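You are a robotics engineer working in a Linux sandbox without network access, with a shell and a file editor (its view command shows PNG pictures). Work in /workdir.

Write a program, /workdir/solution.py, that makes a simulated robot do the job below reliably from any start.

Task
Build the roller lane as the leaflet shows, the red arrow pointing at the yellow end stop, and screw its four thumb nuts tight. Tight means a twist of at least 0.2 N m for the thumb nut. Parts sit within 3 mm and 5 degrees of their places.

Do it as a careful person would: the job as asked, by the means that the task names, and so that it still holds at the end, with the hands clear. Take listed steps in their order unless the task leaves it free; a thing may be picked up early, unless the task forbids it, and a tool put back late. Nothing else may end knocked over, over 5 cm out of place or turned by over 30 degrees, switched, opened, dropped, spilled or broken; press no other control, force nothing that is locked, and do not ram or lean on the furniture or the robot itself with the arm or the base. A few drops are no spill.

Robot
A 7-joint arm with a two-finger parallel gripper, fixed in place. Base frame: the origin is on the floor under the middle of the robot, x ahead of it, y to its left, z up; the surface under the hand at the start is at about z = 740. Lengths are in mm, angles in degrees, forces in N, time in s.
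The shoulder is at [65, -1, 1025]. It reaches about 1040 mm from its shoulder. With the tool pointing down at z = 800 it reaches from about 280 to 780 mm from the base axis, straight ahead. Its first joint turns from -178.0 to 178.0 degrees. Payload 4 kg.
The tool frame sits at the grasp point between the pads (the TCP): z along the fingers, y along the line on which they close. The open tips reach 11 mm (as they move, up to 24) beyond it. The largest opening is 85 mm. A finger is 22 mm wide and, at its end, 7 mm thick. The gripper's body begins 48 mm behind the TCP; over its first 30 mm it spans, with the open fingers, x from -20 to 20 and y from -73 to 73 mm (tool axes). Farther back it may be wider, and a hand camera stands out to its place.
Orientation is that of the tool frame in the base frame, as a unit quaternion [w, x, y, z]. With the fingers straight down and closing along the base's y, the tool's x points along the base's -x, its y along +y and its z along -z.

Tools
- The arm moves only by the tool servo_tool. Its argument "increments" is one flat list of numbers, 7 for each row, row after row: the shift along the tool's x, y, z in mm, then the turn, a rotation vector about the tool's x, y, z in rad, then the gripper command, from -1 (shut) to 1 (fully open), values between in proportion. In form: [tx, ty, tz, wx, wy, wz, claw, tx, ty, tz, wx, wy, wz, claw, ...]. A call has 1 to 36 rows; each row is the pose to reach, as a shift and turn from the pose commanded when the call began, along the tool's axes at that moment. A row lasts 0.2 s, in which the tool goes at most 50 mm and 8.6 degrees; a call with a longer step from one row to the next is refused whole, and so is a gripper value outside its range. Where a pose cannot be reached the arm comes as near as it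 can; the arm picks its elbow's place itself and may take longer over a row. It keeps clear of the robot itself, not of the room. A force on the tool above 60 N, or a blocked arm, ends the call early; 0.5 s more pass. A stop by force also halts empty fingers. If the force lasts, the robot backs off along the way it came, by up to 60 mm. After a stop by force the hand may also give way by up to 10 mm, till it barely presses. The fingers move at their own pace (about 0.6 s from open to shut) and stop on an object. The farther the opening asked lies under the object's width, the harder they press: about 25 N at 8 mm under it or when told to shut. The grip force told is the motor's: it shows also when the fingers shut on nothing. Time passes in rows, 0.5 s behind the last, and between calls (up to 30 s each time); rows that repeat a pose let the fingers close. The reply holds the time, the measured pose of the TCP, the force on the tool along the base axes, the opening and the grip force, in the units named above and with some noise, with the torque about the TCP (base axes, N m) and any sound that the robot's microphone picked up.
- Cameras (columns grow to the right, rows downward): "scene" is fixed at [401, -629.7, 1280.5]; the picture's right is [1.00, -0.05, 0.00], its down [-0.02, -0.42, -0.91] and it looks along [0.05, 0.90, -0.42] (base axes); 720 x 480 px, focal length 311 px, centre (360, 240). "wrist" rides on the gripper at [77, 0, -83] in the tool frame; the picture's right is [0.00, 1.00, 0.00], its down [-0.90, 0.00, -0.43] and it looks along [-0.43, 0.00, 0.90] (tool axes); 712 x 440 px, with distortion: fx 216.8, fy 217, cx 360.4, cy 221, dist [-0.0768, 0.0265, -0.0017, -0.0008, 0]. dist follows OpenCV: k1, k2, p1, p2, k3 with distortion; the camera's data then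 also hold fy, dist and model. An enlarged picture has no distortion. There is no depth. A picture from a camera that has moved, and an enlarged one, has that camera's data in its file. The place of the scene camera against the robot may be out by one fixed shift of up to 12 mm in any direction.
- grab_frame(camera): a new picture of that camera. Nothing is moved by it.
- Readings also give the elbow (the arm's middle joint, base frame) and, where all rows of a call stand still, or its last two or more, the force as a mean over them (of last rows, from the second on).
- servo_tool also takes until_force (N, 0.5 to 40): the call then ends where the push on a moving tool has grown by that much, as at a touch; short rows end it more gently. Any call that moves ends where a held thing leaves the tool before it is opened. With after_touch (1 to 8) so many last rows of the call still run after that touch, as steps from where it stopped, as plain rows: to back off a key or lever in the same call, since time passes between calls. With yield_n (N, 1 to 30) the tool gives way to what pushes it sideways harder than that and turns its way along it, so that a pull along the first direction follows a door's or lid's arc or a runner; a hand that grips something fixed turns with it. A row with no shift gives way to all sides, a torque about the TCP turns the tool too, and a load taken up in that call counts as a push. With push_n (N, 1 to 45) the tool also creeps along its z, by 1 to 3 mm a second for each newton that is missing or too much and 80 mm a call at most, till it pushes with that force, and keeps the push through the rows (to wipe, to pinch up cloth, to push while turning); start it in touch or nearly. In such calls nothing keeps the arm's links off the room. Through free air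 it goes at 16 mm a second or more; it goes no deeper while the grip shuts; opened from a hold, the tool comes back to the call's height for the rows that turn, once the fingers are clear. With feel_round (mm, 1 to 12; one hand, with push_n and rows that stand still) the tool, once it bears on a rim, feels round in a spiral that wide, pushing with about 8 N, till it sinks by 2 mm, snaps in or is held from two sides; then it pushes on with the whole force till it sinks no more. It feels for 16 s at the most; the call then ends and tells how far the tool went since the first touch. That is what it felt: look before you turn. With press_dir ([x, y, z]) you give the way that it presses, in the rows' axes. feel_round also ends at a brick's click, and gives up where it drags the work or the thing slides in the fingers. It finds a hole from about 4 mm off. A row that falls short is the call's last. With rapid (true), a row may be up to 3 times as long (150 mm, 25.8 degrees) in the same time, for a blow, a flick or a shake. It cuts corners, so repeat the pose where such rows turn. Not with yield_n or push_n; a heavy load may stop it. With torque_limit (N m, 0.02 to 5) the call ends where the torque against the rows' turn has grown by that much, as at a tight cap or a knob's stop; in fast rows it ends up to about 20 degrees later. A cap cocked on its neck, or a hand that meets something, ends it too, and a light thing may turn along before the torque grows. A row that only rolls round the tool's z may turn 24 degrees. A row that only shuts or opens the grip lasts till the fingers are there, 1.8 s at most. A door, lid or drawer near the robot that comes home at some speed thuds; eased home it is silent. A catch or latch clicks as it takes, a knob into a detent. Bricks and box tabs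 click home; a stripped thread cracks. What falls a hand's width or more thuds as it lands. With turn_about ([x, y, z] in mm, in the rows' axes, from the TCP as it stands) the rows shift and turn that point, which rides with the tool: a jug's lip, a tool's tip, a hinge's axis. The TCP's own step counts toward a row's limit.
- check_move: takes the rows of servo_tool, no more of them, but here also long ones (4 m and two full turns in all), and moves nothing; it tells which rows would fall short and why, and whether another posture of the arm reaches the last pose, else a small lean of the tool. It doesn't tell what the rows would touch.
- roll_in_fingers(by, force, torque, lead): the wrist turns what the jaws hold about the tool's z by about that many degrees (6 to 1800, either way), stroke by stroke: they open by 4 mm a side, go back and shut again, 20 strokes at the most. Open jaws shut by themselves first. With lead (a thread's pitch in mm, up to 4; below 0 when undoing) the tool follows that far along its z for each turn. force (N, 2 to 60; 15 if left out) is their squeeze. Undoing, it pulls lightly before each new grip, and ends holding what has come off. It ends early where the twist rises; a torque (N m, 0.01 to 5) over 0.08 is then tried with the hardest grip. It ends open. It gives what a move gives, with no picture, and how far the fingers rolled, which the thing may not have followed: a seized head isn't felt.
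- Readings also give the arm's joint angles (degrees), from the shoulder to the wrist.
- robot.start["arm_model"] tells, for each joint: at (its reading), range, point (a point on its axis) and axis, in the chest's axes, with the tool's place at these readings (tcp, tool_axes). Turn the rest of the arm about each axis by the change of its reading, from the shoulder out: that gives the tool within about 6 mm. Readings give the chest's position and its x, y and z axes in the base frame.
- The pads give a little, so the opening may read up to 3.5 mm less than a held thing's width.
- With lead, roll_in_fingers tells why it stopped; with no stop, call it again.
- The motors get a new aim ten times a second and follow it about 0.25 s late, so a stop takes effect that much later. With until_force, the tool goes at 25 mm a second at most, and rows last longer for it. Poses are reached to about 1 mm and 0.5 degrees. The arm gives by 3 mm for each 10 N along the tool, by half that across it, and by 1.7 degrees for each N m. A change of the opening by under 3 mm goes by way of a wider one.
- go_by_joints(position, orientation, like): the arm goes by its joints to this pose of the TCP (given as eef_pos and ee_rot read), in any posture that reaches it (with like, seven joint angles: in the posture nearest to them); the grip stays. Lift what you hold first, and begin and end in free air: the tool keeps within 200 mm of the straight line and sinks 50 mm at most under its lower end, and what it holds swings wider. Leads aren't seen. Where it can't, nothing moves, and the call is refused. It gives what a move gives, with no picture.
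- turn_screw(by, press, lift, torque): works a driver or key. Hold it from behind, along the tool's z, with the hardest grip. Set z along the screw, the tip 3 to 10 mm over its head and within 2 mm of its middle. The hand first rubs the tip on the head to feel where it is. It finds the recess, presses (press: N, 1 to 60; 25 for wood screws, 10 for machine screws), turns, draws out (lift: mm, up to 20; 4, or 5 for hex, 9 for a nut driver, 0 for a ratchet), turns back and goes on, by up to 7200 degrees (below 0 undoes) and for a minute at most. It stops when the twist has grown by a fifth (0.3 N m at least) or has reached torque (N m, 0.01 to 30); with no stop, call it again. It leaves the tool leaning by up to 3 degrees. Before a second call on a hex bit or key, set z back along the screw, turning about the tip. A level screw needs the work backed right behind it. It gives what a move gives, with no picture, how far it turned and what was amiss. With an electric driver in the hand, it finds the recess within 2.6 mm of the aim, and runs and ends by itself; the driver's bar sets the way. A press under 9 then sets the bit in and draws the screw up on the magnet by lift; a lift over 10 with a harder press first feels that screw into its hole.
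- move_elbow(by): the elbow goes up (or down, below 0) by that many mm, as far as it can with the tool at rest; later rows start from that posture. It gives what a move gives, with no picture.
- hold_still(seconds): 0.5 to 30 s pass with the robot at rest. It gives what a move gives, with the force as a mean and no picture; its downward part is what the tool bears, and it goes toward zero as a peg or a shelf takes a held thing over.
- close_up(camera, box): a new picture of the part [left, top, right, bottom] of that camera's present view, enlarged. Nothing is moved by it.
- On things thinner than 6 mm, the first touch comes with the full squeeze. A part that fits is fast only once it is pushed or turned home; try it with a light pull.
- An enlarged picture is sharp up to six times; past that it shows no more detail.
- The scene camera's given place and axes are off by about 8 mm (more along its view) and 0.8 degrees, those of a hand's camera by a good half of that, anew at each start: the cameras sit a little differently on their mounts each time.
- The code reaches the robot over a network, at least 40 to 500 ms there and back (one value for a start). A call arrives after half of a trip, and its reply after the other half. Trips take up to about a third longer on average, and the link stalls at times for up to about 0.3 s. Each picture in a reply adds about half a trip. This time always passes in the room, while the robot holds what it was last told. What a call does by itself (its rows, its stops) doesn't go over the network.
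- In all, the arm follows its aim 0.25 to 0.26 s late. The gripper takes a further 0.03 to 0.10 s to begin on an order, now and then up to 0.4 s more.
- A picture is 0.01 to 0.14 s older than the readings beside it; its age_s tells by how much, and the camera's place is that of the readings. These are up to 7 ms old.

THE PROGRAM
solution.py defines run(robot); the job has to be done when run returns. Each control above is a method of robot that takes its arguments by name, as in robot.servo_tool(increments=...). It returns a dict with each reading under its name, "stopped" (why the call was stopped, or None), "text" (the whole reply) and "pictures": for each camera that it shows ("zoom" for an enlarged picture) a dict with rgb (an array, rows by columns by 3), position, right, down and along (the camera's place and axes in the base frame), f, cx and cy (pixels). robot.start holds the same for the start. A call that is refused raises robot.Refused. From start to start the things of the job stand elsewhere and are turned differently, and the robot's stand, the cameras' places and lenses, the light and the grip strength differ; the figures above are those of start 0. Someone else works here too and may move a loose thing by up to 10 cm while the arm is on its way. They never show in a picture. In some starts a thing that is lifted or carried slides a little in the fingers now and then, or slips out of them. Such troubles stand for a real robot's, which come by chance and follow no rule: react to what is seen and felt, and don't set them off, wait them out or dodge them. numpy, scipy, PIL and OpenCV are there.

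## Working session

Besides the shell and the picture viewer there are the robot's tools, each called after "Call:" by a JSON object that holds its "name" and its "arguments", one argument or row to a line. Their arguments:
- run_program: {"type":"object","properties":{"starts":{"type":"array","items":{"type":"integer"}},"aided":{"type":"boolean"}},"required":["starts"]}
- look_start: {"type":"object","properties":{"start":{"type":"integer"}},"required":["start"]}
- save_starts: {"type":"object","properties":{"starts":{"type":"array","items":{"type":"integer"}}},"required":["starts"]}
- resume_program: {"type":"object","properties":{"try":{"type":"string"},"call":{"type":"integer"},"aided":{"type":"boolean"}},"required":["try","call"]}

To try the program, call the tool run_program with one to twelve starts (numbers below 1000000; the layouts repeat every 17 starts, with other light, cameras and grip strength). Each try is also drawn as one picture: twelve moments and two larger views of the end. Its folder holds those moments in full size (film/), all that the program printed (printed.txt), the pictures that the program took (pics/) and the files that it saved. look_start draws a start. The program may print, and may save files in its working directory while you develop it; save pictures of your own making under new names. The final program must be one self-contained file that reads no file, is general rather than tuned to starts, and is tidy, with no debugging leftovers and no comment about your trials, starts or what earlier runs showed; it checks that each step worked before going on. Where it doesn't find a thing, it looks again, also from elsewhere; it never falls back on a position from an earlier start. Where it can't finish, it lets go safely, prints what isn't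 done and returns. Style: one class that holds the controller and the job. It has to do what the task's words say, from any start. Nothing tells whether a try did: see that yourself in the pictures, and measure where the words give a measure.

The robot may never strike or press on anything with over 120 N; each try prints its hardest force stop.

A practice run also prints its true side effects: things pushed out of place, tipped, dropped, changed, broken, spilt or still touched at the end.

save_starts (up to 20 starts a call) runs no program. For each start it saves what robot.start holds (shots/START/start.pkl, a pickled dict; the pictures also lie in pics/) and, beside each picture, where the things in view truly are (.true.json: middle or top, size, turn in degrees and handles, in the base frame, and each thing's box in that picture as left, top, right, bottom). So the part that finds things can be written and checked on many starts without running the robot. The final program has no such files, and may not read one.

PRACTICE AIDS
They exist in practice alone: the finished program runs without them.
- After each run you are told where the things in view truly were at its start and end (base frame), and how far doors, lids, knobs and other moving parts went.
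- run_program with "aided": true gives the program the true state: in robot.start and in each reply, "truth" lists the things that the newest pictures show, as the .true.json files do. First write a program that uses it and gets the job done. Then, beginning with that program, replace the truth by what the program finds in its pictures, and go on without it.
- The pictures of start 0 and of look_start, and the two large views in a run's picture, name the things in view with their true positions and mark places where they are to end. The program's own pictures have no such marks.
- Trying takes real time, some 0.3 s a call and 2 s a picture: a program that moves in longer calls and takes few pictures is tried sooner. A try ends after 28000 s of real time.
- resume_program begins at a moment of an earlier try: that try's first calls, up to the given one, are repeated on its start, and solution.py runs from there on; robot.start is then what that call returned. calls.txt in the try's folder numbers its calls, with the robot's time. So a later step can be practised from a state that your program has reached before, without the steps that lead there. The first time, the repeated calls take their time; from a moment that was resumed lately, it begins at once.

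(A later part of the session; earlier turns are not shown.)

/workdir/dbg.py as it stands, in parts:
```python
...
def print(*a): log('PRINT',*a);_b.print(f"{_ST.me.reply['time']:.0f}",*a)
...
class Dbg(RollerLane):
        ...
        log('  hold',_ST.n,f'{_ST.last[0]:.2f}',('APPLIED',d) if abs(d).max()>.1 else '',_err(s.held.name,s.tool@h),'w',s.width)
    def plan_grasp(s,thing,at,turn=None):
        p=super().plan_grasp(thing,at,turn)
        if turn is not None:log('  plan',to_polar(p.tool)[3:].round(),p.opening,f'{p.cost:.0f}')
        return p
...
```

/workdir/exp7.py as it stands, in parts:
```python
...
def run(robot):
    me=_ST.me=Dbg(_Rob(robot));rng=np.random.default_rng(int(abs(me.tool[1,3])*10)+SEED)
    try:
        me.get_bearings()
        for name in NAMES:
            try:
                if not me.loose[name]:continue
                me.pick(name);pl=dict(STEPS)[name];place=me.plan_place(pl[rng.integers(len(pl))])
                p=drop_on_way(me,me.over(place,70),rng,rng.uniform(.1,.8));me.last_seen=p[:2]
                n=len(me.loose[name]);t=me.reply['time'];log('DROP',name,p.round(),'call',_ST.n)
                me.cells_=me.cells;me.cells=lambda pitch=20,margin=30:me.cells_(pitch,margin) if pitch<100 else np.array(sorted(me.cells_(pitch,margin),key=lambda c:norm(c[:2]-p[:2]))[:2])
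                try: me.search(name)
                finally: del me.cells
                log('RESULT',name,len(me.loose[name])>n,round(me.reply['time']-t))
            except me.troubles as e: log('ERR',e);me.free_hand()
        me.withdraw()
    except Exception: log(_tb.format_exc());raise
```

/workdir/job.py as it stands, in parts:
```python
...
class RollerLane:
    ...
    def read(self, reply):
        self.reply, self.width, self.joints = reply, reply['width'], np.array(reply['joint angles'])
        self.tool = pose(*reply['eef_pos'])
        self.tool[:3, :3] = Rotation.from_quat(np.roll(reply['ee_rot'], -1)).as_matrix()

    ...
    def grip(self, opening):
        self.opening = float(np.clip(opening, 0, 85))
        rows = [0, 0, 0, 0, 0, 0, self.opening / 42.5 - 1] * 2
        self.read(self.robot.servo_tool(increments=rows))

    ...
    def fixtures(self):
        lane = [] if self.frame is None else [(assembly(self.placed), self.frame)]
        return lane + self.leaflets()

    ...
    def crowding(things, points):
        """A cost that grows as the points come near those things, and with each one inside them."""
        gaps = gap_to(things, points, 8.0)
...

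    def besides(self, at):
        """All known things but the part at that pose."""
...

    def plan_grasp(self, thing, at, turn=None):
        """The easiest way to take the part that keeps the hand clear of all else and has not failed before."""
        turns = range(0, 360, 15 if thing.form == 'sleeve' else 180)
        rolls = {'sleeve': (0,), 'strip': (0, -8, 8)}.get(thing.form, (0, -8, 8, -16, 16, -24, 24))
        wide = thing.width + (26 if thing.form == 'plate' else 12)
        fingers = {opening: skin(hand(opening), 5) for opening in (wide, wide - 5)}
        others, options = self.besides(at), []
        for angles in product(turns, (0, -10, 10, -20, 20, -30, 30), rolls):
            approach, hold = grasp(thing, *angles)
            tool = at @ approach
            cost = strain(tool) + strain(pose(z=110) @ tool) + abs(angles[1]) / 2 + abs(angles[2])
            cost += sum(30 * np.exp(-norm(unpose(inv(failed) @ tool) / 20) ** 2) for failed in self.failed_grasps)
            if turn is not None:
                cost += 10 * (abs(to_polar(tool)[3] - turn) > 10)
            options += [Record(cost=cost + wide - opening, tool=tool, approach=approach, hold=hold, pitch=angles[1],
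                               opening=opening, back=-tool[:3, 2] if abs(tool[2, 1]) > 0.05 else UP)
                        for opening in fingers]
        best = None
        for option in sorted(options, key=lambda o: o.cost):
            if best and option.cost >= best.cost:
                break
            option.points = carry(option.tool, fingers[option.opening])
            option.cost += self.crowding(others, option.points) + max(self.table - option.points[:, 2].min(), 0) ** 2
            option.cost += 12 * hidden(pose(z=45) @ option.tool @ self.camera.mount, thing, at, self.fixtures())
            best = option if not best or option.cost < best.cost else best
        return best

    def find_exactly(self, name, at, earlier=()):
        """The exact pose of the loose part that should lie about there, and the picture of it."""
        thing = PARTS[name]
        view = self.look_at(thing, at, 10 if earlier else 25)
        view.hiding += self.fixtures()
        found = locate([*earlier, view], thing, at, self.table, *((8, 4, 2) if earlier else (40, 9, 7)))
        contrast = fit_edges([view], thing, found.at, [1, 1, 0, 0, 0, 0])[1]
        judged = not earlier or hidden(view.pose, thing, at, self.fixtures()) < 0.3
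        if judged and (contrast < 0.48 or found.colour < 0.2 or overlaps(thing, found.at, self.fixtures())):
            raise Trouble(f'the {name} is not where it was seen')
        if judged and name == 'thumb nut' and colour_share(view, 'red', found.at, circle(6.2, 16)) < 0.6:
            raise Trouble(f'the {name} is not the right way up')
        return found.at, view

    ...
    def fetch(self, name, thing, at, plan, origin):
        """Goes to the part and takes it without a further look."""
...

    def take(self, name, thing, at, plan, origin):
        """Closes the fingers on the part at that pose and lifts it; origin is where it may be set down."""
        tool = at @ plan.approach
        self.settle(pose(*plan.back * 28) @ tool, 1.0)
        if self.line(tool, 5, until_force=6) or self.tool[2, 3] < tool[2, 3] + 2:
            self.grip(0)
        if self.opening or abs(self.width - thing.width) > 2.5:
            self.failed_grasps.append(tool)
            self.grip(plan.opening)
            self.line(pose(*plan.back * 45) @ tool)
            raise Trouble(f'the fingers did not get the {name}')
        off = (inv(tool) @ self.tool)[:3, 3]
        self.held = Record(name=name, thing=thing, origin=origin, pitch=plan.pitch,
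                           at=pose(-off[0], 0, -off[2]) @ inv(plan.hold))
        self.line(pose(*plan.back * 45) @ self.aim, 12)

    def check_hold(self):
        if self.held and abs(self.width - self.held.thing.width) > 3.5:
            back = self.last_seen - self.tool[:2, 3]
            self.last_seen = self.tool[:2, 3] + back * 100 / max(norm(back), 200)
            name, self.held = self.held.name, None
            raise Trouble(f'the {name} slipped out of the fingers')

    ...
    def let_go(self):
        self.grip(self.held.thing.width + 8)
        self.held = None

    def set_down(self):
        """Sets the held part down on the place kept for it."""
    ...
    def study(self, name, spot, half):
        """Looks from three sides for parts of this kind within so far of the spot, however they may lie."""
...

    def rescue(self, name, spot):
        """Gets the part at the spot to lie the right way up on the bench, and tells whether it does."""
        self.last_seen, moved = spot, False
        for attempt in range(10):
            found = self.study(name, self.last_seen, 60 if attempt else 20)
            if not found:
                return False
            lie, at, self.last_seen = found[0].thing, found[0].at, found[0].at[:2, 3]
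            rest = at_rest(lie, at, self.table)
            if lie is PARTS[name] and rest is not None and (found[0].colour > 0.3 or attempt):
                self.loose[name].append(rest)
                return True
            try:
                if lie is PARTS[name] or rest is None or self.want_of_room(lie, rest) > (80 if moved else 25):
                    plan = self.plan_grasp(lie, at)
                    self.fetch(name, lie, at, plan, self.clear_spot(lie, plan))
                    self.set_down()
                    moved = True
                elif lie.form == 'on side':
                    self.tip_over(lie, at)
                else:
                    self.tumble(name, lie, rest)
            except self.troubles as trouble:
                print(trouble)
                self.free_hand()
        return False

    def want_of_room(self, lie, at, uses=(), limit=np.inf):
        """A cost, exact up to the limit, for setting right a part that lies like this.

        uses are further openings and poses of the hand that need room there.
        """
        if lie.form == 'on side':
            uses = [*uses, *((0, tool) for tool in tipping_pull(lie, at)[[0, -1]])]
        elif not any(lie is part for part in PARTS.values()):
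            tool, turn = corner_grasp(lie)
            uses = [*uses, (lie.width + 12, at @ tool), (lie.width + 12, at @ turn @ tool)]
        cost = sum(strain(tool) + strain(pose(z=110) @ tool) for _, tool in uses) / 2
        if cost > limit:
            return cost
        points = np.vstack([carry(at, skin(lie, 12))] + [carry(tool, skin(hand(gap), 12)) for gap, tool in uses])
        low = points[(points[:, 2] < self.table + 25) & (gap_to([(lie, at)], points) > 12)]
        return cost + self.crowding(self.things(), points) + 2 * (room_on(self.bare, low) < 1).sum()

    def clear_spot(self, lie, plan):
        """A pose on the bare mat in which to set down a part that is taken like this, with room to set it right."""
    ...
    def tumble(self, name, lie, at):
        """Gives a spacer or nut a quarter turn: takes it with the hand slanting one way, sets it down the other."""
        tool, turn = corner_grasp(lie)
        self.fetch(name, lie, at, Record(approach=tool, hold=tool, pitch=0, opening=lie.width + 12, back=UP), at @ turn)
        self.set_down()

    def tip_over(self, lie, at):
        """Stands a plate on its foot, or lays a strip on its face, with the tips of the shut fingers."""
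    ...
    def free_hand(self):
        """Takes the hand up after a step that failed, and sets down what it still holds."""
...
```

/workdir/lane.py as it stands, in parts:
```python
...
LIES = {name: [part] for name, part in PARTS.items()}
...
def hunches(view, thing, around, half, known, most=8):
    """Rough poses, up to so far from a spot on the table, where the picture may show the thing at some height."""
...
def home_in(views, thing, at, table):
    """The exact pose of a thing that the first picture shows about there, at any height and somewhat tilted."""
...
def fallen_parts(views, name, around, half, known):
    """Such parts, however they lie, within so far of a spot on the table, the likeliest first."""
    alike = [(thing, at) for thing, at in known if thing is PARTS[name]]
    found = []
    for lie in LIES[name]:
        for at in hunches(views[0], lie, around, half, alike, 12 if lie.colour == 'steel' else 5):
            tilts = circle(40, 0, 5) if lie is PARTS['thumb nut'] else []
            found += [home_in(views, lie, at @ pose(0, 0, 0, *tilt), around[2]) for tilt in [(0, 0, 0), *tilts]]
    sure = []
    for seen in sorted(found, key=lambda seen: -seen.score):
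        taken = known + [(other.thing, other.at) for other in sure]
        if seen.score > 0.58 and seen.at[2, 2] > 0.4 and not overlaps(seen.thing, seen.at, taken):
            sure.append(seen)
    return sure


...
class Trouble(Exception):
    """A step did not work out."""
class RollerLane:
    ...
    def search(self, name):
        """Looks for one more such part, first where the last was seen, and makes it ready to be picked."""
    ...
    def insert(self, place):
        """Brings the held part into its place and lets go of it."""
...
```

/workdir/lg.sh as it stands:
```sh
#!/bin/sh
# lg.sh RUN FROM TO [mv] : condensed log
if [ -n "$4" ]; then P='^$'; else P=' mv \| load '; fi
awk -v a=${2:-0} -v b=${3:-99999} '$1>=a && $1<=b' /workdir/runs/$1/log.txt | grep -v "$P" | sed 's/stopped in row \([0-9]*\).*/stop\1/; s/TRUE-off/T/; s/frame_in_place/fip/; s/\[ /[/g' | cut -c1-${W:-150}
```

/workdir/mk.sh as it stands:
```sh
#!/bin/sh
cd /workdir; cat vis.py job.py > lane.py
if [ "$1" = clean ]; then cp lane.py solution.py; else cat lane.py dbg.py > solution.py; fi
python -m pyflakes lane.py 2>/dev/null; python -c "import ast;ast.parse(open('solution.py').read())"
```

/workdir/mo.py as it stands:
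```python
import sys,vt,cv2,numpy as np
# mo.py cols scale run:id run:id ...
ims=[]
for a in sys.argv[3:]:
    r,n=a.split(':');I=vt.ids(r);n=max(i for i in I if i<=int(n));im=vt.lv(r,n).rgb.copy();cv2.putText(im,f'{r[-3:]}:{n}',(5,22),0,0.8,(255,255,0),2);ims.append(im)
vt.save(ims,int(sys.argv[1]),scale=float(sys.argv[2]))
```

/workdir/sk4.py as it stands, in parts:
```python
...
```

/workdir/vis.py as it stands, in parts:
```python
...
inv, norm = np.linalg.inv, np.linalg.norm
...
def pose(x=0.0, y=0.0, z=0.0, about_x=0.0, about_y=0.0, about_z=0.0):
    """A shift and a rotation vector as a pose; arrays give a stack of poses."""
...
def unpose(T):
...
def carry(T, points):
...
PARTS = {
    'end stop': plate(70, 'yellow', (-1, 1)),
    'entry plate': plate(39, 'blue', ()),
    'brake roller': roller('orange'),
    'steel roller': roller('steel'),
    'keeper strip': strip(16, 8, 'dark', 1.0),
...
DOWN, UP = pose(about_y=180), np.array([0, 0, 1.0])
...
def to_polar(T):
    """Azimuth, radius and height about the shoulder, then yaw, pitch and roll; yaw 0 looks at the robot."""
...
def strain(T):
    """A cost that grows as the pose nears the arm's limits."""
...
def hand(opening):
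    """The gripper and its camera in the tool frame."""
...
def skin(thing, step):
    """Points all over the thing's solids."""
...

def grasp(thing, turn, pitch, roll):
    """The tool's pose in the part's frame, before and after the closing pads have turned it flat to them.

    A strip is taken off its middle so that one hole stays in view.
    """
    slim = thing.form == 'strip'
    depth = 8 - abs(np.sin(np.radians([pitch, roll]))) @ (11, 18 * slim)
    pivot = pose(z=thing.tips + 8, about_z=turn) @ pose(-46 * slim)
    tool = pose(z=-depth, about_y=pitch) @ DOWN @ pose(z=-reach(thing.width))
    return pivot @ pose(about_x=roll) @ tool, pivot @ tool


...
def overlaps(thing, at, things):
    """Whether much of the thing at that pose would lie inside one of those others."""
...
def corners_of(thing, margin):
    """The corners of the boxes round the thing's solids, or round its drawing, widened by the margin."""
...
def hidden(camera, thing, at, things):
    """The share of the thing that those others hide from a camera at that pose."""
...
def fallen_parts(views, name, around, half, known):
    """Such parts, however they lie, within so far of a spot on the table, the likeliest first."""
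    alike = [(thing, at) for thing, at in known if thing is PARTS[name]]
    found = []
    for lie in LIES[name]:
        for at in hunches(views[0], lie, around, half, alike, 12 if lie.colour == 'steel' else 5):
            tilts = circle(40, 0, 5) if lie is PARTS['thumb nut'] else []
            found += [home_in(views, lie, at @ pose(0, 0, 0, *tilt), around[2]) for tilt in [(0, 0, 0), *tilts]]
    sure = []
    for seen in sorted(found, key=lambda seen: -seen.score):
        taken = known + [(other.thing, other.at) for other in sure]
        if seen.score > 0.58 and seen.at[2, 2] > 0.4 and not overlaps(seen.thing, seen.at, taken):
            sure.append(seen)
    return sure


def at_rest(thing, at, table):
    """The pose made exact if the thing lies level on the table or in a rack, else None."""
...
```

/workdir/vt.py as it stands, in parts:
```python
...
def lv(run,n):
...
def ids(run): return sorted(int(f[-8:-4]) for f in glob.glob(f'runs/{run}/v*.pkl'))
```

```bash
cd /workdir && python - <<'E'
s=open('vis.py').read()
s=s.replace('''def grasp(thing, turn, pitch, roll):''','''def grasp(thing, turn, pitch, roll, shift):''')
s=s.replace("@ pose(-46 * slim)\n","@ pose(shift - 46 * slim)\n")
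open('vis.py','w').write(s)
s=open('job.py').read()
a=s.index("    def plan_grasp");b=s.index("    def find_exactly")
s=s[:a]+'''    def plan_grasp(self, thing, at, turn=None, fallen=False):
        """The easiest way to take the part that keeps the hand clear of all else and has not failed before.

        A fallen part may be taken off its middle, and less deeply.
        """
        turns = range(0, 360, {'sleeve': 15, 'lying': 90}.get(thing.form, 180))
        rolls = {'sleeve': (0,), 'strip': (0, -8, 8)}.get(thing.form, (0, -8, 8, -16, 16, -24, 24))
        shifts = np.array([0, -1, 1, -1.6, 1.6][:1 + 4 * fallen]) * (25 if thing.radius > 30 else 4)
        others, options, fingers = self.besides(at), [], {}
        for angles in product(turns, (0, -10, 10, -20, 20, -30, 30), rolls, shifts):
            approach, hold = grasp(thing, *angles)
            tool = at @ approach
            cost = strain(tool) + strain(pose(z=110) @ tool) + abs(angles[1]) / 2 + abs(angles[2])
            cost += 8 * abs(angles[3]) / max(*shifts, 1)
            cost += sum(30 * np.exp(-norm(unpose(inv(failed) @ tool) / 20) ** 2) for failed in self.failed_grasps)
            if turn is not None:
                cost += 10 * (abs(to_polar(tool)[3] - turn) > 10)
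            endwise = thing.form == 'lying' and angles[0] % 180
            width = np.ptp(corners_of(thing, 0)[:, 0]) if endwise else thing.width
            options += [Record(cost=cost + less, tool=tool, approach=approach, hold=hold, pitch=angles[1], width=width,
                               opening=width + (26 if thing.form == 'plate' else 12) - less, short=2 + 4 * fallen,
                               back=-tool[:3, 2] if abs(tool[2, 1]) > 0.05 else UP) for less in (0, 5)]
        best = None
        for option in sorted(options, key=lambda o: o.cost):
            if best and option.cost >= best.cost:
                break
            if option.opening not in fingers:
                fingers[option.opening] = skin(hand(option.opening), 5)
            option.points = carry(option.tool, fingers[option.opening])
            option.cost += self.crowding(others, option.points) + max(self.table - option.points[:, 2].min(), 0) ** 2
            if not fallen:
                option.cost += 12 * hidden(pose(z=45) @ option.tool @ self.camera.mount, thing, at, self.fixtures())
            best = option if not best or option.cost < best.cost else best
        return best

'''+s[b:]
open('job.py','w').write(s)
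E
./mk.sh; python sk4.py; echo; python sk2.py 37 40 5 28 50 52 33 59 25
```

```text
end stop: 3:L0R 1/50  12:L1 0/50  22:L1R 0/50  34:L0 5/50  38:L0R 6/50  54:L1R 2/50  57:L1 7/12  68:L0R 0/33  
entry plate: 1:L0 2/23  9:L0R 6/50  24:L0R 1/26  29:L1 5/5  37:L0 15/6  46:L1 2/18  63:L0R 5/50  66:L1 6/12  
brake roller: 7:L0 5/6  16:L0R 2/7  21:L0R 1/50  32:L0R 1/7  40:L0R 68/-1  51:L0 2/50  64:L0 0/18  70:L0R 2/6  
steel roller: 5:L0R 21/4  15:L0 0/32  23:L0 0/32  35:L0R 4/6  49:L0R 2/46  61:L0R 0/8  73:L0 0/36  
keeper strip: 11:L0 2/17  26:L0 9/7  27:L0 5/18  42:L0 8/6  53:L0R 1/11  56:L1 7/13  
spacer: 0:L0R 1/8  4:L0R 0/14  14:L0 1/7  19:L1R 3/22  28:L1 20/4  36:L0R 0/30  39:L0R 0/30  48:L0R 0/50  50:L1R 10/7  58:L1R 1/38  60:L0R 0/8  71:L0R 0/18  72:L0R 5/11  
guide rail: 2:L0R 1/50  10:L0R 1/50  25:L0 9/7  30:L0 1/28  44:L0R 15/13  52:L1 202/-7  62:L0 6/22  
thumb nut: 6:L0R 2/6  8:L0 3/6  13:L2R 0/20  17:L0R 5/40  18:L0 17/12  20:L2R 0/19  31:L1R 0/50  33:L0 90/18  41:L0R 0/7  45:L0R 0/8  47:L0 2/6  55:L0 5/5  59:L0R 8/8  65:L0 1/48  67:L2R 0/22  69:L1R 16/30  
37 ent L0 0.78 o-0.78 t34/40 | 40 bra L0 0.85 R o-0.85 t0/54 ('BAD', array([-1., -0., -3.])) | 5 ste L0 0.68 R o-0.68 t0/0 ('BAD', array([-1., 0., -3.])) | 28 spa L1 0.66 o-0.66 t2/90 | 50 spa L1 0.94 R o-0.94 t1/90 | 52 gui L1 0.95 o-0.17 t14/105 | 33 thu L0 0.83 o-0.83 t43/None 6.0 | 59 thu L0 0.90 R o-0.27 t4/None 1.0 | 25 gui L0 0.94 o-0.94 t11/170
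```

View /workdir/pics/a.png

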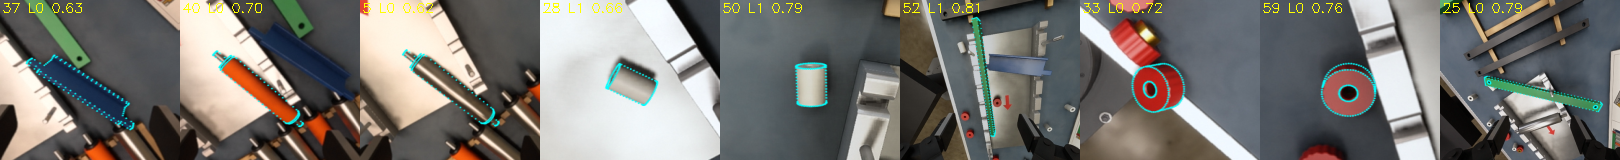

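```bash
cd /workdir && python - <<'E'
s=open('job.py').read()
s=s.replace("self.tool[2, 3] < tool[2, 3] + 2:","self.tool[2, 3] < tool[2, 3] + plan.short:")
s=s.replace("if self.opening or abs(self.width - thing.width) > 2.5:","if self.opening or abs(self.width - plan.width) > 2.5:")
s=s.replace("origin=origin, pitch=plan.pitch,\n","origin=origin, pitch=plan.pitch, width=plan.width,\n")
s=s.replace("abs(self.width - self.held.thing.width) > 3.5","abs(self.width - self.held.width) > 3.5")
s=s.replace("self.grip(self.held.thing.width + 8)","self.grip(self.held.width + 8)")
a=s.index("    def rescue");b=s.index("    def want_of_room")
s=s[:a]+'''    def rescue(self, name, spot):
        """Gets the part at the spot to lie the right way up on the bench, and tells whether it does."""
        self.last_seen, moved = spot, False
        for attempt in range(10):
            found = self.study(name, self.last_seen, 60 if attempt else 20)
            if not found:
                return False
            lie, at, self.last_seen = found[0].thing, found[0].at, found[0].at[:2, 3]
            rest, want = at_rest(lie, at, self.table), np.inf
            if rest is not None and lie is not PARTS[name]:
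                want, turn = min((self.want_of_room(lie, rest @ pose(about_z=turn)), turn)
                                 for turn in range(0, 360, max(lie.turns, 15)))
            elif rest is not None and (found[0].colour > 0.3 or attempt):
                self.loose[name].append(rest)
                return True
            try:
                if want > (80 if moved else 25):
                    plan = self.plan_grasp(lie, at, fallen=True)
                    self.fetch(name, lie, at, plan, self.clear_spot(lie, plan))
                    self.set_down()
                    moved = True
                elif lie.form == 'on side':
                    self.tip_over(lie, at @ pose(about_z=turn))
                else:
                    self.tumble(name, lie, rest @ pose(about_z=turn))
            except self.troubles as trouble:
                print(trouble)
                self.free_hand()
        return False

'''+s[b:]
s=s.replace("""        self.fetch(name, lie, at, Record(approach=tool, hold=tool, pitch=0, opening=lie.width + 12, back=UP), at @ turn)
""","""        plan = Record(approach=tool, hold=tool, pitch=0, width=lie.width, opening=lie.width + 12, short=2, back=UP)
        self.fetch(name, lie, at, plan, at @ turn)
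""")
open('job.py','w').write(s)
s=open('vis.py').read()
s=s.replace("""        if seen.score > 0.58 and seen.at[2, 2] > 0.4 and not overlaps(seen.thing, seen.at, taken):""",
"""        possible = seen.at[2, 2] > 0.4 and carry(seen.at, seen.thing.inside)[:, 2].min() > around[2] - 2
        if seen.score > 0.58 and possible and not overlaps(seen.thing, seen.at, taken):""")
open('vis.py','w').write(s)
s=open('dbg.py').read()
s=s.replace("""    def plan_grasp(s,thing,at,turn=None):
        p=super().plan_grasp(thing,at,turn)
        if turn is not None:""","""    def plan_grasp(s,thing,at,turn=None,fallen=False):
        p=super().plan_grasp(thing,at,turn,fallen)
        if turn is not None or fallen:""")
open('dbg.py','w').write(s)
E
./mk.sh; python -c "
import vt;print([i for i in vt.ids('019_start125') if 600<i<632])"; python mo.py 3 0.62 019_start125:613 019_start125:616 019_start125:619
```

```text
[601, 613, 616, 619, 624, 627, 630]
```

View /workdir/pics/a.png

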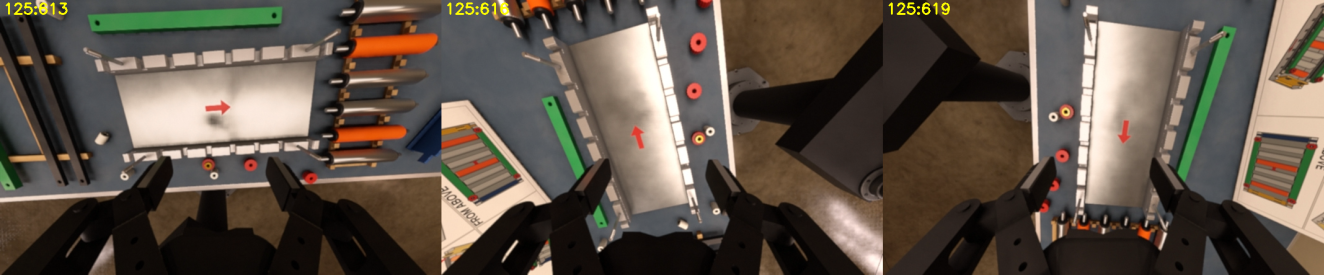

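```bash
cd /workdir && cat > /tmp/f.py <<'E'
import sys;sys.path.insert(0,'/workdir')
from vt import *
r='019_start125';V=[lv(r,n) for n in(613,616,619)];v=V[0]
for w in V:w.hiding+=w.lane
around=np.r_[417,309,v.table]
for lie in LIES['thumb nut']:
    for at in hunches(v,lie,around,160,[],8):
        f=home_in(V,lie,at,v.table);print(lie.form,(at[:3,3]-(0,0,740)).round(),'->',(f.at[:3,3]-(0,0,740)).round(),f'{f.score:.2f} c{f.colour:.2f} t{np.degrees(np.arccos(f.at[2,2])):.0f}')
    print()
E
python /tmp/f.py
```

```text
sleeve [434. 236.  -1.] -> [432. 231.   2.] 0.96 c1.00 t25
sleeve [497. 154.  39.] -> [503. 108.   2.] 0.75 c0.79 t43
sleeve [392. 314.  39.] -> [369. 303.  -3.] 0.85 c0.41 t18
sleeve [572. 196.  39.] -> [596. 167.  12.] 0.56 c0.04 t52
sleeve [482. 364.  -1.] -> [477. 361.  -6.] 0.52 c0.53 t88
sleeve [464. 372.  -1.] -> [458. 370.  -5.] 0.52 c0.40 t102
sleeve [564. 156.  39.] -> [548. 192.  75.] 0.42 c-0.02 t127
sleeve [562. 182.  39.] -> [573. 164.  19.] 0.48 c-0.00 t35

lying [434. 236.  12.] -> [434. 236.  15.] 0.82 c0.87 t25
lying [500. 156.  52.] -> [500. 118.  13.] 0.71 c0.32 t33
lying [397. 316.  52.] -> [374. 305.   7.] 0.71 c-0.33 t85
lying [484. 359.  12.] -> [483. 361.  -3.] 0.60 c0.91 t10
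lying [470. 376.  12.] -> [468. 375.   0.] 0.36 c0.72 t30
lying [570. 179.  52.] -> [594. 144.  -5.] 0.59 c-0.02 t9
lying [577. 156.  52.] -> [585. 120.  11.] 0.45 c-0.04 t9
lying [494. 174.  52.] -> [499. 133.  27.] 0.64 c0.85 t25

sleeve [372. 304.  -1.] -> [372. 304.  -1.] 0.91 c0.79 t4
sleeve [432. 236.  -1.] -> [433. 235.   5.] 0.76 c0.25 t9
sleeve [497. 154.  39.] -> [501. 116.   7.] 0.68 c0.20 t24
sleeve [564. 174.  39.] -> [568. 166.  29.] 0.57 c0.04 t83
sleeve [572. 194.  39.] -> [578. 178.  25.] 0.50 c0.02 t27
sleeve [382. 296.  39.] -> [370. 282.   5.] 0.65 c0.06 t13
sleeve [482. 162.  39.] -> [497. 152.  43.] 0.45 c0.16 t65
sleeve [562. 152.  39.] -> [568. 119.  23.] 0.44 c-0.04 t20
```

```bash
cd /workdir && python - <<'E'
s=open('vis.py').read()
s=s.replace("""        taken = known + [(other.thing, other.at) for other in sure]
""","""        taken = [(thing, at) for thing, at in known if seen.score < 0.8 or thing.colour in (None, seen.thing.colour)]
        taken += [(other.thing, other.at) for other in sure]
""")
open('vis.py','w').write(s)
s=open('exp7.py').read()
s=s.replace("""                try: me.search(name)
""","""                me.tries=0;resc=me.rescue
                def once(*a):
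                    if me.tries>=1 and _ST.fails>=5:raise Trouble('enough')
                    me.tries+=1;n0=_ST.n;r=resc(*a);_ST.fails=(_ST.n-n0)/14;return r
                me.rescue=once
                try: me.search(name)
""").replace("finally: del me.cells","finally: del me.cells,me.rescue")
open('exp7.py','w').write(s)
E
./mk.sh; (cat lane.py dbg.py exp7.py; echo "SEED=1;NAMES=['end stop','entry plate','spacer','thumb nut','spacer','thumb nut','guide rail']") > solution.py
```

```text
(no output)
```

Call:
{"name": "run_program", "arguments": {
  "starts": [119,120,125,131],
  "aided": true
}}

```text
start 119: the program ran to its end; ended at 1339 s after 542 calls; force stops 0; side effects: none; picture: runs/024_start119/film.png
truly, at the start (base frame, mm): lane frame middle [535.0, 309.0, 787.0], turned -62.0 degrees; steel roller middle [772.0, 110.0, 760.0], turned 43.0 degrees; steel roller middle [661.0, 8.0, 760.0], turned 43.0 degrees; brake roller middle [698.0, 42.0, 760.0], turned 43.0 degrees; steel roller middle [845.0, 177.0, 760.0], turned 43.0 degrees; steel roller middle [735.0, 76.0, 760.0], turned 43.0 degrees; brake roller middle [809.0, 143.0, 760.0], turned 43.0 degrees; end stop middle [97.0, 635.0, 775.0], turned 117.0 degrees; entry plate middle [880.0, -67.0, 759.0], turned -140.0 degrees; spacer middle [368.0, 161.0, 751.0], turned 170.0 degrees; spacer middle [207.0, 356.0, 751.0], turned 175.0 degrees; keeper strip middle [326.0, 510.0, 756.0], turned 41.0 degrees; guide rail middle [260.0, 585.0, 758.0], turned 41.0 degrees; spacer middle [467.0, 58.0, 751.0], turned -49.0 degrees; spacer middle [371.0, 213.0, 751.0], turned 6.0 degrees; keeper strip middle [295.0, 546.0, 756.0], turned 41.0 degrees
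truly, at the end (base frame, mm): lane frame middle [535.0, 309.0, 787.0], turned -62.0 degrees; steel roller middle [766.0, 104.0, 760.0], turned 43.0 degrees; steel roller middle [661.0, 8.0, 760.0], turned 43.0 degrees; brake roller middle [698.0, 42.0, 760.0], turned 43.0 degrees; steel roller middle [845.0, 177.0, 760.0], turned 43.0 degrees; steel roller middle [735.0, 76.0, 760.0], turned 43.0 degrees; brake roller middle [809.0, 143.0, 760.0], turned 43.0 degrees; end stop middle [11.0, 646.0, 775.0], turned 151.0 degrees; entry plate middle [797.0, 99.0, 771.0], turned -137.0 degrees; spacer middle [352.0, 325.0, 751.0], turned 134.0 degrees; spacer middle [57.0, 509.0, 751.0], turned 60.0 degrees; keeper strip middle [326.0, 510.0, 756.0], turned 41.0 degrees; guide rail middle [701.0, -99.0, 746.0], turned -30.0 degrees; spacer middle [467.0, 58.0, 751.0], turned -49.0 degrees; spacer middle [371.0, 213.0, 751.0], turned 6.0 degrees; keeper strip middle [295.0, 546.0, 756.0], turned 41.0 degrees
1085 the thumb nut slipped out of the fingers

start 120: the program ran to its end; ended at 2192 s after 994 calls; force stops 0; side effects: lane spacer on the floor; picture: runs/024_start120/film.png
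truly, at the start (base frame, mm): lane frame middle [518.0, -65.0, 787.0], turned 88.0 degrees; steel roller middle [576.0, -391.0, 760.0], turned -15.0 degrees; steel roller middle [431.0, -353.0, 760.0], turned -15.0 degrees; brake roller middle [479.0, -366.0, 760.0], turned -15.0 degrees; steel roller middle [673.0, -416.0, 760.0], turned -15.0 degrees; steel roller middle [527.0, -378.0, 760.0], turned -15.0 degrees; brake roller middle [624.0, -404.0, 760.0], turned -15.0 degrees; end stop middle [428.0, 517.0, 775.0], turned 124.0 degrees; entry plate middle [528.0, -581.0, 759.0], turned 57.0 degrees; spacer middle [283.0, 63.0, 751.0], turned -82.0 degrees; spacer middle [280.0, -93.0, 751.0], turned 113.0 degrees; keeper strip middle [470.0, 180.0, 756.0], turned 3.0 degrees; guide rail middle [465.0, 280.0, 758.0], turned 3.0 degrees; spacer middle [393.0, 34.0, 751.0], turned -50.0 degrees; spacer middle [385.0, 76.0, 751.0], turned -116.0 degrees; keeper strip middle [468.0, 228.0, 756.0], turned 3.0 degrees
truly, at the end (base frame, mm): lane frame middle [518.0, -65.0, 787.0], turned 88.0 degrees; steel roller middle [576.0, -391.0, 760.0], turned -15.0 degrees; steel roller middle [431.0, -353.0, 760.0], turned -15.0 degrees; brake roller middle [479.0, -366.0, 760.0], turned -15.0 degrees; steel roller middle [673.0, -416.0, 760.0], turned -15.0 degrees; steel roller middle [527.0, -378.0, 760.0], turned -15.0 degrees; brake roller middle [624.0, -404.0, 760.0], turned -15.0 degrees; end stop middle [426.0, 497.0, 755.0], turned -81.0 degrees; entry plate middle [544.0, -523.0, 759.0], turned 63.0 degrees; spacer middle [283.0, 63.0, 751.0], turned -82.0 degrees; spacer middle [280.0, -93.0, 751.0], turned 113.0 degrees; keeper strip middle [470.0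, 180.0, 756.0], turned 3.0 degrees; guide rail middle [475.0, 540.0, 752.0], turned -1.0 degrees; spacer middle [998.0, 1094.0, 8.0], turned 86.0 degrees; spacer middle [408.0, -561.0, 751.0], turned -154.0 degrees; keeper strip middle [468.0, 228.0, 756.0], turned 3.0 degrees
171 the fingers did not get the end stop
204 the fingers did not get the end stop
241 the fingers did not get the end stop
277 the fingers did not get the end stop
308 the fingers did not get the end stop
342 the fingers did not get the end stop
1307 enough

start 125: the program ran to its end; ended at 956 s after 424 calls; force stops 0; side effects: none; picture: runs/024_start125/film.png
truly, at the start (base frame, mm): lane frame middle [477.0, 367.0, 787.0], turned -44.0 degrees; steel roller middle [705.0, 188.0, 760.0], turned 45.0 degrees; steel roller middle [599.0, 82.0, 760.0], turned 45.0 degrees; brake roller middle [634.0, 118.0, 760.0], turned 45.0 degrees; steel roller middle [775.0, 259.0, 760.0], turned 45.0 degrees; steel roller middle [669.0, 153.0, 760.0], turned 45.0 degrees; brake roller middle [740.0, 224.0, 760.0], turned 45.0 degrees; end stop middle [0.0, 696.0, 775.0], turned -152.0 degrees; entry plate middle [868.0, 67.0, 759.0], turned -156.0 degrees; spacer middle [327.0, 274.0, 751.0], turned -121.0 degrees; spacer middle [375.0, 296.0, 751.0], turned 138.0 degrees; keeper strip middle [273.0, 583.0, 756.0], turned 44.0 degrees; guide rail middle [548.0, 498.0, 746.0], turned -46.0 degrees; spacer middle [240.0, 422.0, 751.0], turned 150.0 degrees; spacer middle [416.0, 664.0, 751.0], turned 107.0 degrees; keeper strip middle [240.0, 618.0, 756.0], turned 44.0 degrees
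truly, at the end (base frame, mm): lane frame middle [477.0, 367.0, 787.0], turned -44.0 degrees; steel roller middle [705.0, 188.0, 760.0], turned 45.0 degrees; steel roller middle [599.0, 82.0, 760.0], turned 45.0 degrees; brake roller middle [634.0, 118.0, 760.0], turned 45.0 degrees; steel roller middle [775.0, 259.0, 760.0], turned 45.0 degrees; steel roller middle [669.0, 153.0, 760.0], turned 45.0 degrees; brake roller middle [740.0, 224.0, 760.0], turned 45.0 degrees; end stop middle [-2.0, 695.0, 775.0], turned -142.0 degrees; entry plate middle [799.0, 26.0, 747.0], turned 150.0 degrees; spacer middle [290.0, 505.0, 751.0], turned -75.0 degrees; spacer middle [298.0, 348.0, 751.0], turned 137.0 degrees; keeper strip middle [273.0, 583.0, 756.0], turned 44.0 degrees; guide rail middle [551.0, 498.0, 746.0], turned -43.0 degrees; spacer middle [240.0, 422.0, 751.0], turned 150.0 degrees; spacer middle [416.0, 664.0, 751.0], turned 107.0 degrees; keeper strip middle [240.0, 618.0, 756.0], turned 44.0 degrees
658 the fingers did not get the spacer
690 the fingers did not get the spacer
724 the fingers did not get the spacer

start 131: the program ran to its end; ended at 1418 s after 604 calls; force stops 0; side effects: none; picture: runs/024_start131/film.png
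truly, at the start (base frame, mm): lane frame middle [361.0, 382.0, 787.0], turned -46.0 degrees; steel roller middle [651.0, 183.0, 760.0], turned 50.0 degrees; steel roller middle [554.0, 69.0, 760.0], turned 50.0 degrees; brake roller middle [586.0, 107.0, 760.0], turned 50.0 degrees; steel roller middle [716.0, 259.0, 760.0], turned 50.0 degrees; steel roller middle [619.0, 145.0, 760.0], turned 50.0 degrees; brake roller middle [683.0, 221.0, 760.0], turned 50.0 degrees; end stop middle [-80.0, 693.0, 775.0], turned -69.0 degrees; entry plate middle [797.0, 34.0, 759.0], turned -84.0 degrees; spacer middle [-31.0, 499.0, 751.0], turned 2.0 degrees; spacer middle [159.0, 418.0, 751.0], turned -95.0 degrees; keeper strip middle [197.0, 548.0, 756.0], turned 42.0 degrees; guide rail middle [130.0, 623.0, 758.0], turned 42.0 degrees; spacer middle [202.0, 324.0, 751.0], turned 125.0 degrees; spacer middle [368.0, 213.0, 751.0], turned -48.0 degrees; keeper strip middle [165.0, 584.0, 756.0], turned 42.0 degrees
truly, at the end (base frame, mm): lane frame middle [361.0, 382.0, 787.0], turned -46.0 degrees; steel roller middle [651.0, 183.0, 760.0], turned 50.0 degrees; steel roller middle [554.0, 69.0, 760.0], turned 50.0 degrees; brake roller middle [586.0, 107.0, 760.0], turned 50.0 degrees; steel roller middle [716.0, 259.0, 760.0], turned 50.0 degrees; steel roller middle [619.0, 145.0, 760.0], turned 50.0 degrees; brake roller middle [683.0, 221.0, 760.0], turned 50.0 degrees; end stop middle [36.0, 687.0, 775.0], turned -65.0 degrees; entry plate middle [581.0, 420.0, 759.0], turned -119.0 degrees; spacer middle [-31.0, 499.0, 751.0], turned 2.0 degrees; spacer middle [159.0, 418.0, 751.0], turned -95.0 degrees; keeper strip middle [197.0, 548.0, 756.0], turned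 42.0 degrees; guide rail middle [617.0, -71.0, 746.0], turned -25.0 degrees; spacer middle [204.0, 328.0, 751.0], turned 130.0 degrees; spacer middle [475.0, 500.0, 751.0], turned -121.0 degrees; keeper strip middle [165.0, 584.0, 756.0], turned 42.0 degrees
```

```bash
cd /workdir; for s in 119 120 125 131; do echo == $s; grep -h "DROP\|RESULT\|ERR\|Trace" runs/024_start$s/log.txt | cut -c1-100 | sed 's/RESULT [a-z ]*//' | paste -s | sed 's/DROP//g'; done
```

```text
== 119
126  end stop [532. 360. 862.] call 55	262 True 137	292  entry plate [801. 134. 863.] call 124	458 False 166	484  spacer [503. 366. 862.] call 204	572 True 89	594  thumb nut [497. 216. 874.] call 252	701 True 106	727  spacer [388. 449. 862.] call 304	875 True 148	904  thumb nut [344. 303. 874.] call 375	1204 False 299	1231  guide rail [359. 467. 868.] call 499	1327 True 96
== 120
109  end stop [526. 290. 862.] call 57	597 False 488	617  entry plate [ 543. -506. 862.] call 297	656 True 39	674  spacer [414. 79. 862.] call 326	803 True 129	819  thumb nut [ 408. -167. 865.] call 393	1413 False 593	1436  spacer [391. 33. 823.] call 654	1669 False 232	1688  thumb nut [ 329. -142. 862.] call 771	1902 True 215	1935  guide rail [499. 237. 865.] call 875	2181 True 246
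== 125
109  end stop [ -0. 696. 862.] call 52	151 True 42	181  entry plate [860. 64. 866.] call 85	424 False 243	439  spacer [327. 274. 862.] call 202	792 True 353	801 ERR the thumb nut is not where it was seen	810 ERR the spacer is not where it was seen	826  thumb nut [464. 230. 872.] call 373	879 True 52	901  guide rail [547. 498. 862.] call 402	946 True 45
== 131
116  end stop [ 71. 669. 863.] call 55	202 True 85	228  entry plate [534. 406. 861.] call 101	320 True 92	342  spacer [345. 274. 861.] call 153	434 True 92	457  thumb nut [256. 277. 823.] call 206	504 True 47	524  spacer [204. 324. 823.] call 235	567 True 43	586  thumb nut [254. 274. 823.] call 264	1128 True 542	1158  guide rail [309. 513. 872.] call 493	1407 True 249
```

```bash
cd /workdir; f(){ echo == $1; W=140 ./lg.sh 024_start$1 $2 $3 | grep -v "NEWPOS\|swing\|locate\|PICK\|servo_tool stop" | head -${4:-14}; }; f 119 292 460; f 119 904 1210 22; f 125 181 430 16; f 120 819 1420 26
```

```text
== 119
292 DROP entry plate [801. 134. 863.] call 124
319 study 135 [801. 134.] 160 4s | L1 0.81 c1.0 [797. 99. 30.] t13 T [-0.5 0.2 1.5] tilt 70
346 study 146 [797. 99.] 20 3s
368 study 155 [800. 200.] 160 5s | L1 0.83 c1.0 [797. 99. 31.] t19 T [-0. -0.3 0.7] tilt 70
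393 study 164 [797. 99.] 20 3s
415 study 173 [800. 0.] 160 4s
436 study 182 [910. 310.] 160 3s
458 study 191 [910. 110.] 160 4s
458 RESULT entry plate False 166
== 119
904 DROP thumb nut [344. 303. 874.] call 375
929 study 386 [344. 303.] 160 11s | L1 0.70 c0.9 [309. 361. 15.] t1 R
963 study 397 [309. 361.] 20 7s | L1 0.82 c1.0 [309. 361. 15.] t1 R
963 plan [-54. -0. 1.] 28.0 2
963 clear_spot [400. 500. 150.] grasp 2 room 31 2s
1016 study 416 [400. 500.] 60 5s | L1 0.76 c1.0 [402. 509. 15.] t1 R
1016 tumble 416 19
1062 study 435 [422. 498.] 60 4s | L0 0.96 c1.0 [424. 499. 3.] t12
1062 plan [-7. -12. 2.] 39 0
1062 clear_spot [150. 675. 90.] grasp 0 room 1 0s
1085 LOST at [148.3 676.4 770.6] from [150. 675. 739.7] call 442
1085 PRINT the thumb nut slipped out of the fingers
1105 study 452 [233. 622.] 60 0s
1125 study 461 [400. 400.] 160 6s
1152 study 470 [400. 200.] 160 7s
1178 study 479 [510. 510.] 160 6s
1204 study 488 [510. 310.] 160 9s
1204 RESULT thumb nut False 299
== 125
181 DROP entry plate [860. 64. 866.] call 85
208 study 96 [860. 64.] 160 3s | L1 0.78 c0.6 [819. 42. 7.] t12 R T [-0.4 0.6 0.7] tilt 103
232 study 107 [819. 42.] 20 3s | L1 0.81 c0.7 [818. 42. 7.] t14 R T [-0.5 0.6 0.9] tilt 103
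232 plan [-69. 19. -6.] 51.0 21
232 clear_spot [800. 25. -120.] grasp 21 room 2 0s
280 study 126 [800. 25.] 60 2s
300 study 135 [800. 0.] 160 2s | L1 0.75 c0.8 [798. 27. 6.] t8 R T [0.2 0.9 1.2] tilt 103
320 study 144 [798. 27.] 20 3s
340 study 153 [800. 200.] 160 3s | L1 0.75 c0.9 [800. 27. 5.] t10 T [1.7 -0.4 2.1] tilt 103
365 study 164 [800. 27.] 20 3s
385 study 173 [910. 110.] 160 3s | L1 0.79 c0.9 [798. 26. 7.] t9 R T [-0. 0.7 1. ] tilt 103
406 study 182 [798. 26.] 20 2s
424 study 191 [910. 310.] 160 0s
424 RESULT entry plate False 243
427 plan [-1. -0. 0.] 28 0
== 120
819 DROP thumb nut [408. -167. 865.] call 393
838 study 402 [408. -167.] 160 14s | L2 0.95 c0.8 [328. -291. -0.] t1 R | L0 0.65 c0.4 [498. -360. 19.] t58
869 study 411 [328. -291.] 20 7s | L2 0.97 c1.0 [328. -291. 0.] t1 R
869 plan [3. 1. 0.] 39 0
869 clear_spot [425. 500. 150.] grasp 0 room 13 3s
920 study 431 [425. 500.] 60 4s | L2 0.96 c0.9 [425. 499. 18.] t8
920 plan [6. -2. 8.] 39 0
920 clear_spot [450. 525. -30.] grasp 0 room 14 2s
962 study 451 [450. 525.] 60 4s | L2 0.94 c0.9 [449. 527. 15.] t19
962 plan [10. -8. 17.] 39 0
962 clear_spot [450. 525. -30.] grasp 0 room 14 2s
1002 study 470 [450. 525.] 60 5s | L2 0.93 c0.8 [448. 530. 17.] t18
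1002 plan [7. -1. 18.] 39 0
1002 clear_spot [450. 525. -30.] grasp 0 room 14 1s
1044 study 489 [450. 525.] 60 6s | L2 0.94 c0.8 [450. 528. 13.] t20
1044 plan [8. -7. 18.] 39 0
1044 clear_spot [450. 525. -30.] grasp 0 room 14 1s
1090 study 509 [450. 525.] 60 6s | L2 0.95 c0.9 [449. 529. 13.] t20
1090 plan [21. -3. 16.] 39 5
1090 clear_spot [450. 525. -30.] grasp 5 room 14 1s
1135 study 530 [450. 525.] 60 6s | L2 0.94 c0.9 [450. 528. 14.] t20
1135 plan [6. -7. 19.] 39 0
1135 clear_spot [450. 525. -30.] grasp 0 room 14 2s
1179 study 549 [450. 525.] 60 6s | L2 0.94 c0.9 [450. 527. 14.] t21
1179 plan [15. -10. 18.] 39 0
1179 clear_spot [450. 525. -30.] grasp 0 room 14 1s
```

```bash
cd /workdir && f(){ echo == $1; W=120 ./lg.sh 024_start$1 $2 $3 | grep -v "NEWPOS\|swing\|locate\|PICK\|servo_tool stop\| plan " | head -${4:-14}; }; f 120 109 600 30; f 131 586 1130 26; f 125 439 800 20;f 131 1158 1410 16
```

```text
== 120
109 DROP end stop [526. 290. 862.] call 57
128 study 66 [526. 290.] 160 5s | L1 0.95 c1.0 [541. 356. 14.] t12 T [-0.2 -0.5 1.2] tilt 105
153 study 77 [541. 356.] 20 4s | L1 0.96 c0.9 [541. 356. 14.] t15 T [-0.2 -0.3 0.9] tilt 105
153 clear_spot [425. 500. 0.] grasp 29 room 2 0s
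171 PRINT the fingers did not get the end stop
188 study 94 [541. 356.] 60 6s | L1 0.96 c0.9 [538. 378. 14.] t13 T [0. -0.1 0.9] tilt 105
188 clear_spot [425. 500. 0.] grasp 17 room 2 0s
204 PRINT the fingers did not get the end stop
224 study 111 [538. 378.] 60 5s | L1 0.96 c0.9 [538. 377. 15.] t15 T [0.1 0.3 0.7] tilt 105
224 clear_spot [425. 500. 0.] grasp 25 room 2 0s
241 PRINT the fingers did not get the end stop
258 study 128 [538. 377.] 60 5s | L1 0.95 c0.9 [539. 376. 15.] t14 T [0.3 -0.2 0.8] tilt 105
258 clear_spot [425. 500. 0.] grasp 30 room 2 0s
277 PRINT the fingers did not get the end stop
293 study 145 [539. 376.] 60 5s | L1 0.94 c0.8 [533. 410. 8.] t4 R T [-0.1 0. 0.9] tilt 94
293 clear_spot [425. 500. 0.] grasp 3 room 2 0s
308 PRINT the fingers did not get the end stop
325 study 160 [533. 410.] 60 5s | L1 0.96 c0.9 [533. 410. 9.] t5 R T [-0.1 0.1 0.5] tilt 94
325 clear_spot [425. 500. 0.] grasp 10 room 3 0s
342 PRINT the fingers did not get the end stop
358 study 176 [533. 410.] 60 5s | L1 0.96 c0.9 [533. 410. 9.] t4 R T [-0. -0. 0.7] tilt 94
358 clear_spot [425. 500. 0.] grasp 11 room 2 0s
401 study 195 [425. 500.] 60 5s | L1 0.98 c0.9 [428. 500. 14.] t9 T [-0.4 0.2 1.1] tilt 95
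401 clear_spot [425. 500. 0.] grasp 2 room 2 0s
446 study 217 [425. 500.] 60 6s | L1 0.97 c0.9 [427. 496. 15.] t10 T [-0. -0.2 0.8] tilt 98
446 clear_spot [425. 500. 0.] grasp 2 room 2 0s
491 study 237 [425. 500.] 60 5s | L1 0.98 c0.9 [424. 497. 14.] t10 T [-0.2 -0.5 1.2] tilt 95
491 clear_spot [425. 500. 0.] grasp 2 room 2 0s
533 study 256 [600. 200.] 160 2s
553 study 265 [600. 400.] 160 3s
== 131
586 DROP thumb nut [254. 274. 823.] call 264
606 study 273 [254. 274.] 160 11s | L2 0.92 c0.8 [209. 303. -0.] t6 R
635 study 282 [209. 303.] 20 5s | L2 0.93 c1.0 [210. 305. 1.] t1 R
635 clear_spot [725. -25. -90.] grasp 1 room 8 1s
682 study 301 [725. -25.] 60 5s | L2 0.95 c1.0 [725. -25. 1.] t1 R
682 tumble 301 6
741 study 324 [725. -12.] 60 4s | L1 0.72 c1.0 [728. -5. 13.] t4 R
741 tumble 324 61
794 study 346 [728. -29.] 60 4s | L2 0.94 c1.0 [727. -29. 1.] t2 R
794 tumble 346 11
853 study 368 [727. -16.] 60 6s | L1 0.73 c1.0 [727. -12. 13.] t3 R
853 tumble 368 59
913 study 390 [726. -35.] 60 4s | L2 0.94 c1.0 [728. -36. 1.] t1 R
913 tumble 390 8
975 study 415 [728. -23.] 60 4s | L1 0.73 c1.0 [728. -14. 13.] t4 R
975 clear_spot [725. 25. 90.] grasp 0 room 14 1s
1026 study 439 [725. 25.] 60 7s | L1 0.79 c1.0 [727. 22. 13.] t2 R
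1026 clear_spot [725. -25. -90.] grasp 0 room 7 1s
1072 study 458 [725. -25.] 60 4s | L1 0.79 c1.0 [725. -28. 14.] t1 R
1072 tumble 458 14
1128 study 480 [725. -5.] 60 6s | L0 0.94 c1.0 [725. -6. 2.] t2 R
1128 RESULT thumb nut True 542
== 125
439 DROP spacer [327. 274. 862.] call 202
458 study 211 [327. 274.] 160 4s | L1 0.93 c1.0 [316. 363. 11.] t11 R T [-1.6 -0. -2.2] tilt 90
484 study 222 [316. 363.] 20 3s | L1 0.88 c0.9 [316. 362. 9.] t4 R T [-0.1 0.1 -0.6] tilt 90
484 clear_spot [275. 500. 180.] grasp 37 room 89 1s
541 study 244 [275. 500.] 60 3s
567 study 255 [400. 200.] 160 4s | L1 0.83 c0.7 [319. 364. 13.] t39 T [2.4 1. -4.1] tilt 90
589 study 264 [319. 364.] 20 2s | L1 0.88 c0.9 [318. 363. 8.] t2 R T [0. -0.5 -0. ] tilt 90
589 clear_spot [275. 500. 180.] grasp 32 room 89 1s
645 study 286 [275. 500.] 60 5s | L1 0.95 c1.0 [274. 502. 10.] t4 R T [0.8 -0.8 -1.6] tilt 90
645 tumble 286 40
658 PRINT the fingers did not get the spacer
678 study 301 [274. 502.] 60 4s | L1 0.94 c1.0 [274. 502. 9.] t3 R T [0.6 -0.7 -0.8] tilt 90
678 tumble 301 40
690 PRINT the fingers did not get the spacer
711 study 316 [274. 502.] 60 5s | L1 0.94 c1.0 [274. 502. 9.] t3 R T [0.7 -0.7 -0.9] tilt 90
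711 tumble 316 40
724 PRINT the fingers did not get the spacer
744 study 331 [274. 502.] 60 5s | L1 0.95 c1.0 [274. 502. 10.] t3 R T [0.6 -0.8 -1.5] tilt 90
744 tumble 331 40
792 study 352 [293. 502.] 60 4s | L0 0.93 c0.9 [286. 504. 2.] t12 R T [2.5 0.1 -0.6] tilt 180
== 131
1158 DROP guide rail [309. 513. 872.] call 493
1179 study 502 [309. 513.] 160 5s | L1 0.91 c1.0 [269. 523. 26.] t5 T [-0.5 -0.1 0.7] tilt 87
1203 study 511 [269. 523.] 20 3s | L1 0.92 c1.0 [269. 522. 27.] t7 T [0.3 -0.5 -0.1] tilt 87
1203 clear_spot [625. -50. -30.] grasp 6 room 3 0s
1251 study 532 [625. -50.] 60 3s | L1 0.91 c1.0 [628. -52. 14.] t9 R T [2.8 -1.8 -1.8] tilt 90
1251 tip_over 532 2
1292 study 550 [628. -52.] 60 3s | L1 0.92 c1.0 [627. -48. 12.] t8 R T [0.7 -1.4 -0.6] tilt 90
1292 tip_over 550 2
1330 study 566 [627. -48.] 60 3s | L1 0.88 c1.0 [614. -74. 11.] t17 R T [1.8 -2.3 1. ] tilt 90
1330 tip_over 566 2
1370 study 584 [614. -74.] 60 3s | L1 0.90 c1.0 [616. -69. 11.] t3 R T [0.7 -0.5 0.3] tilt 90
1370 tip_over 584 2
1407 study 600 [616. -69.] 60 3s | L0 0.92 c1.0 [616. -73. 1.] t9 R T [0.2 -1.2 0.3] tilt 0
1407 RESULT guide rail True 249
```

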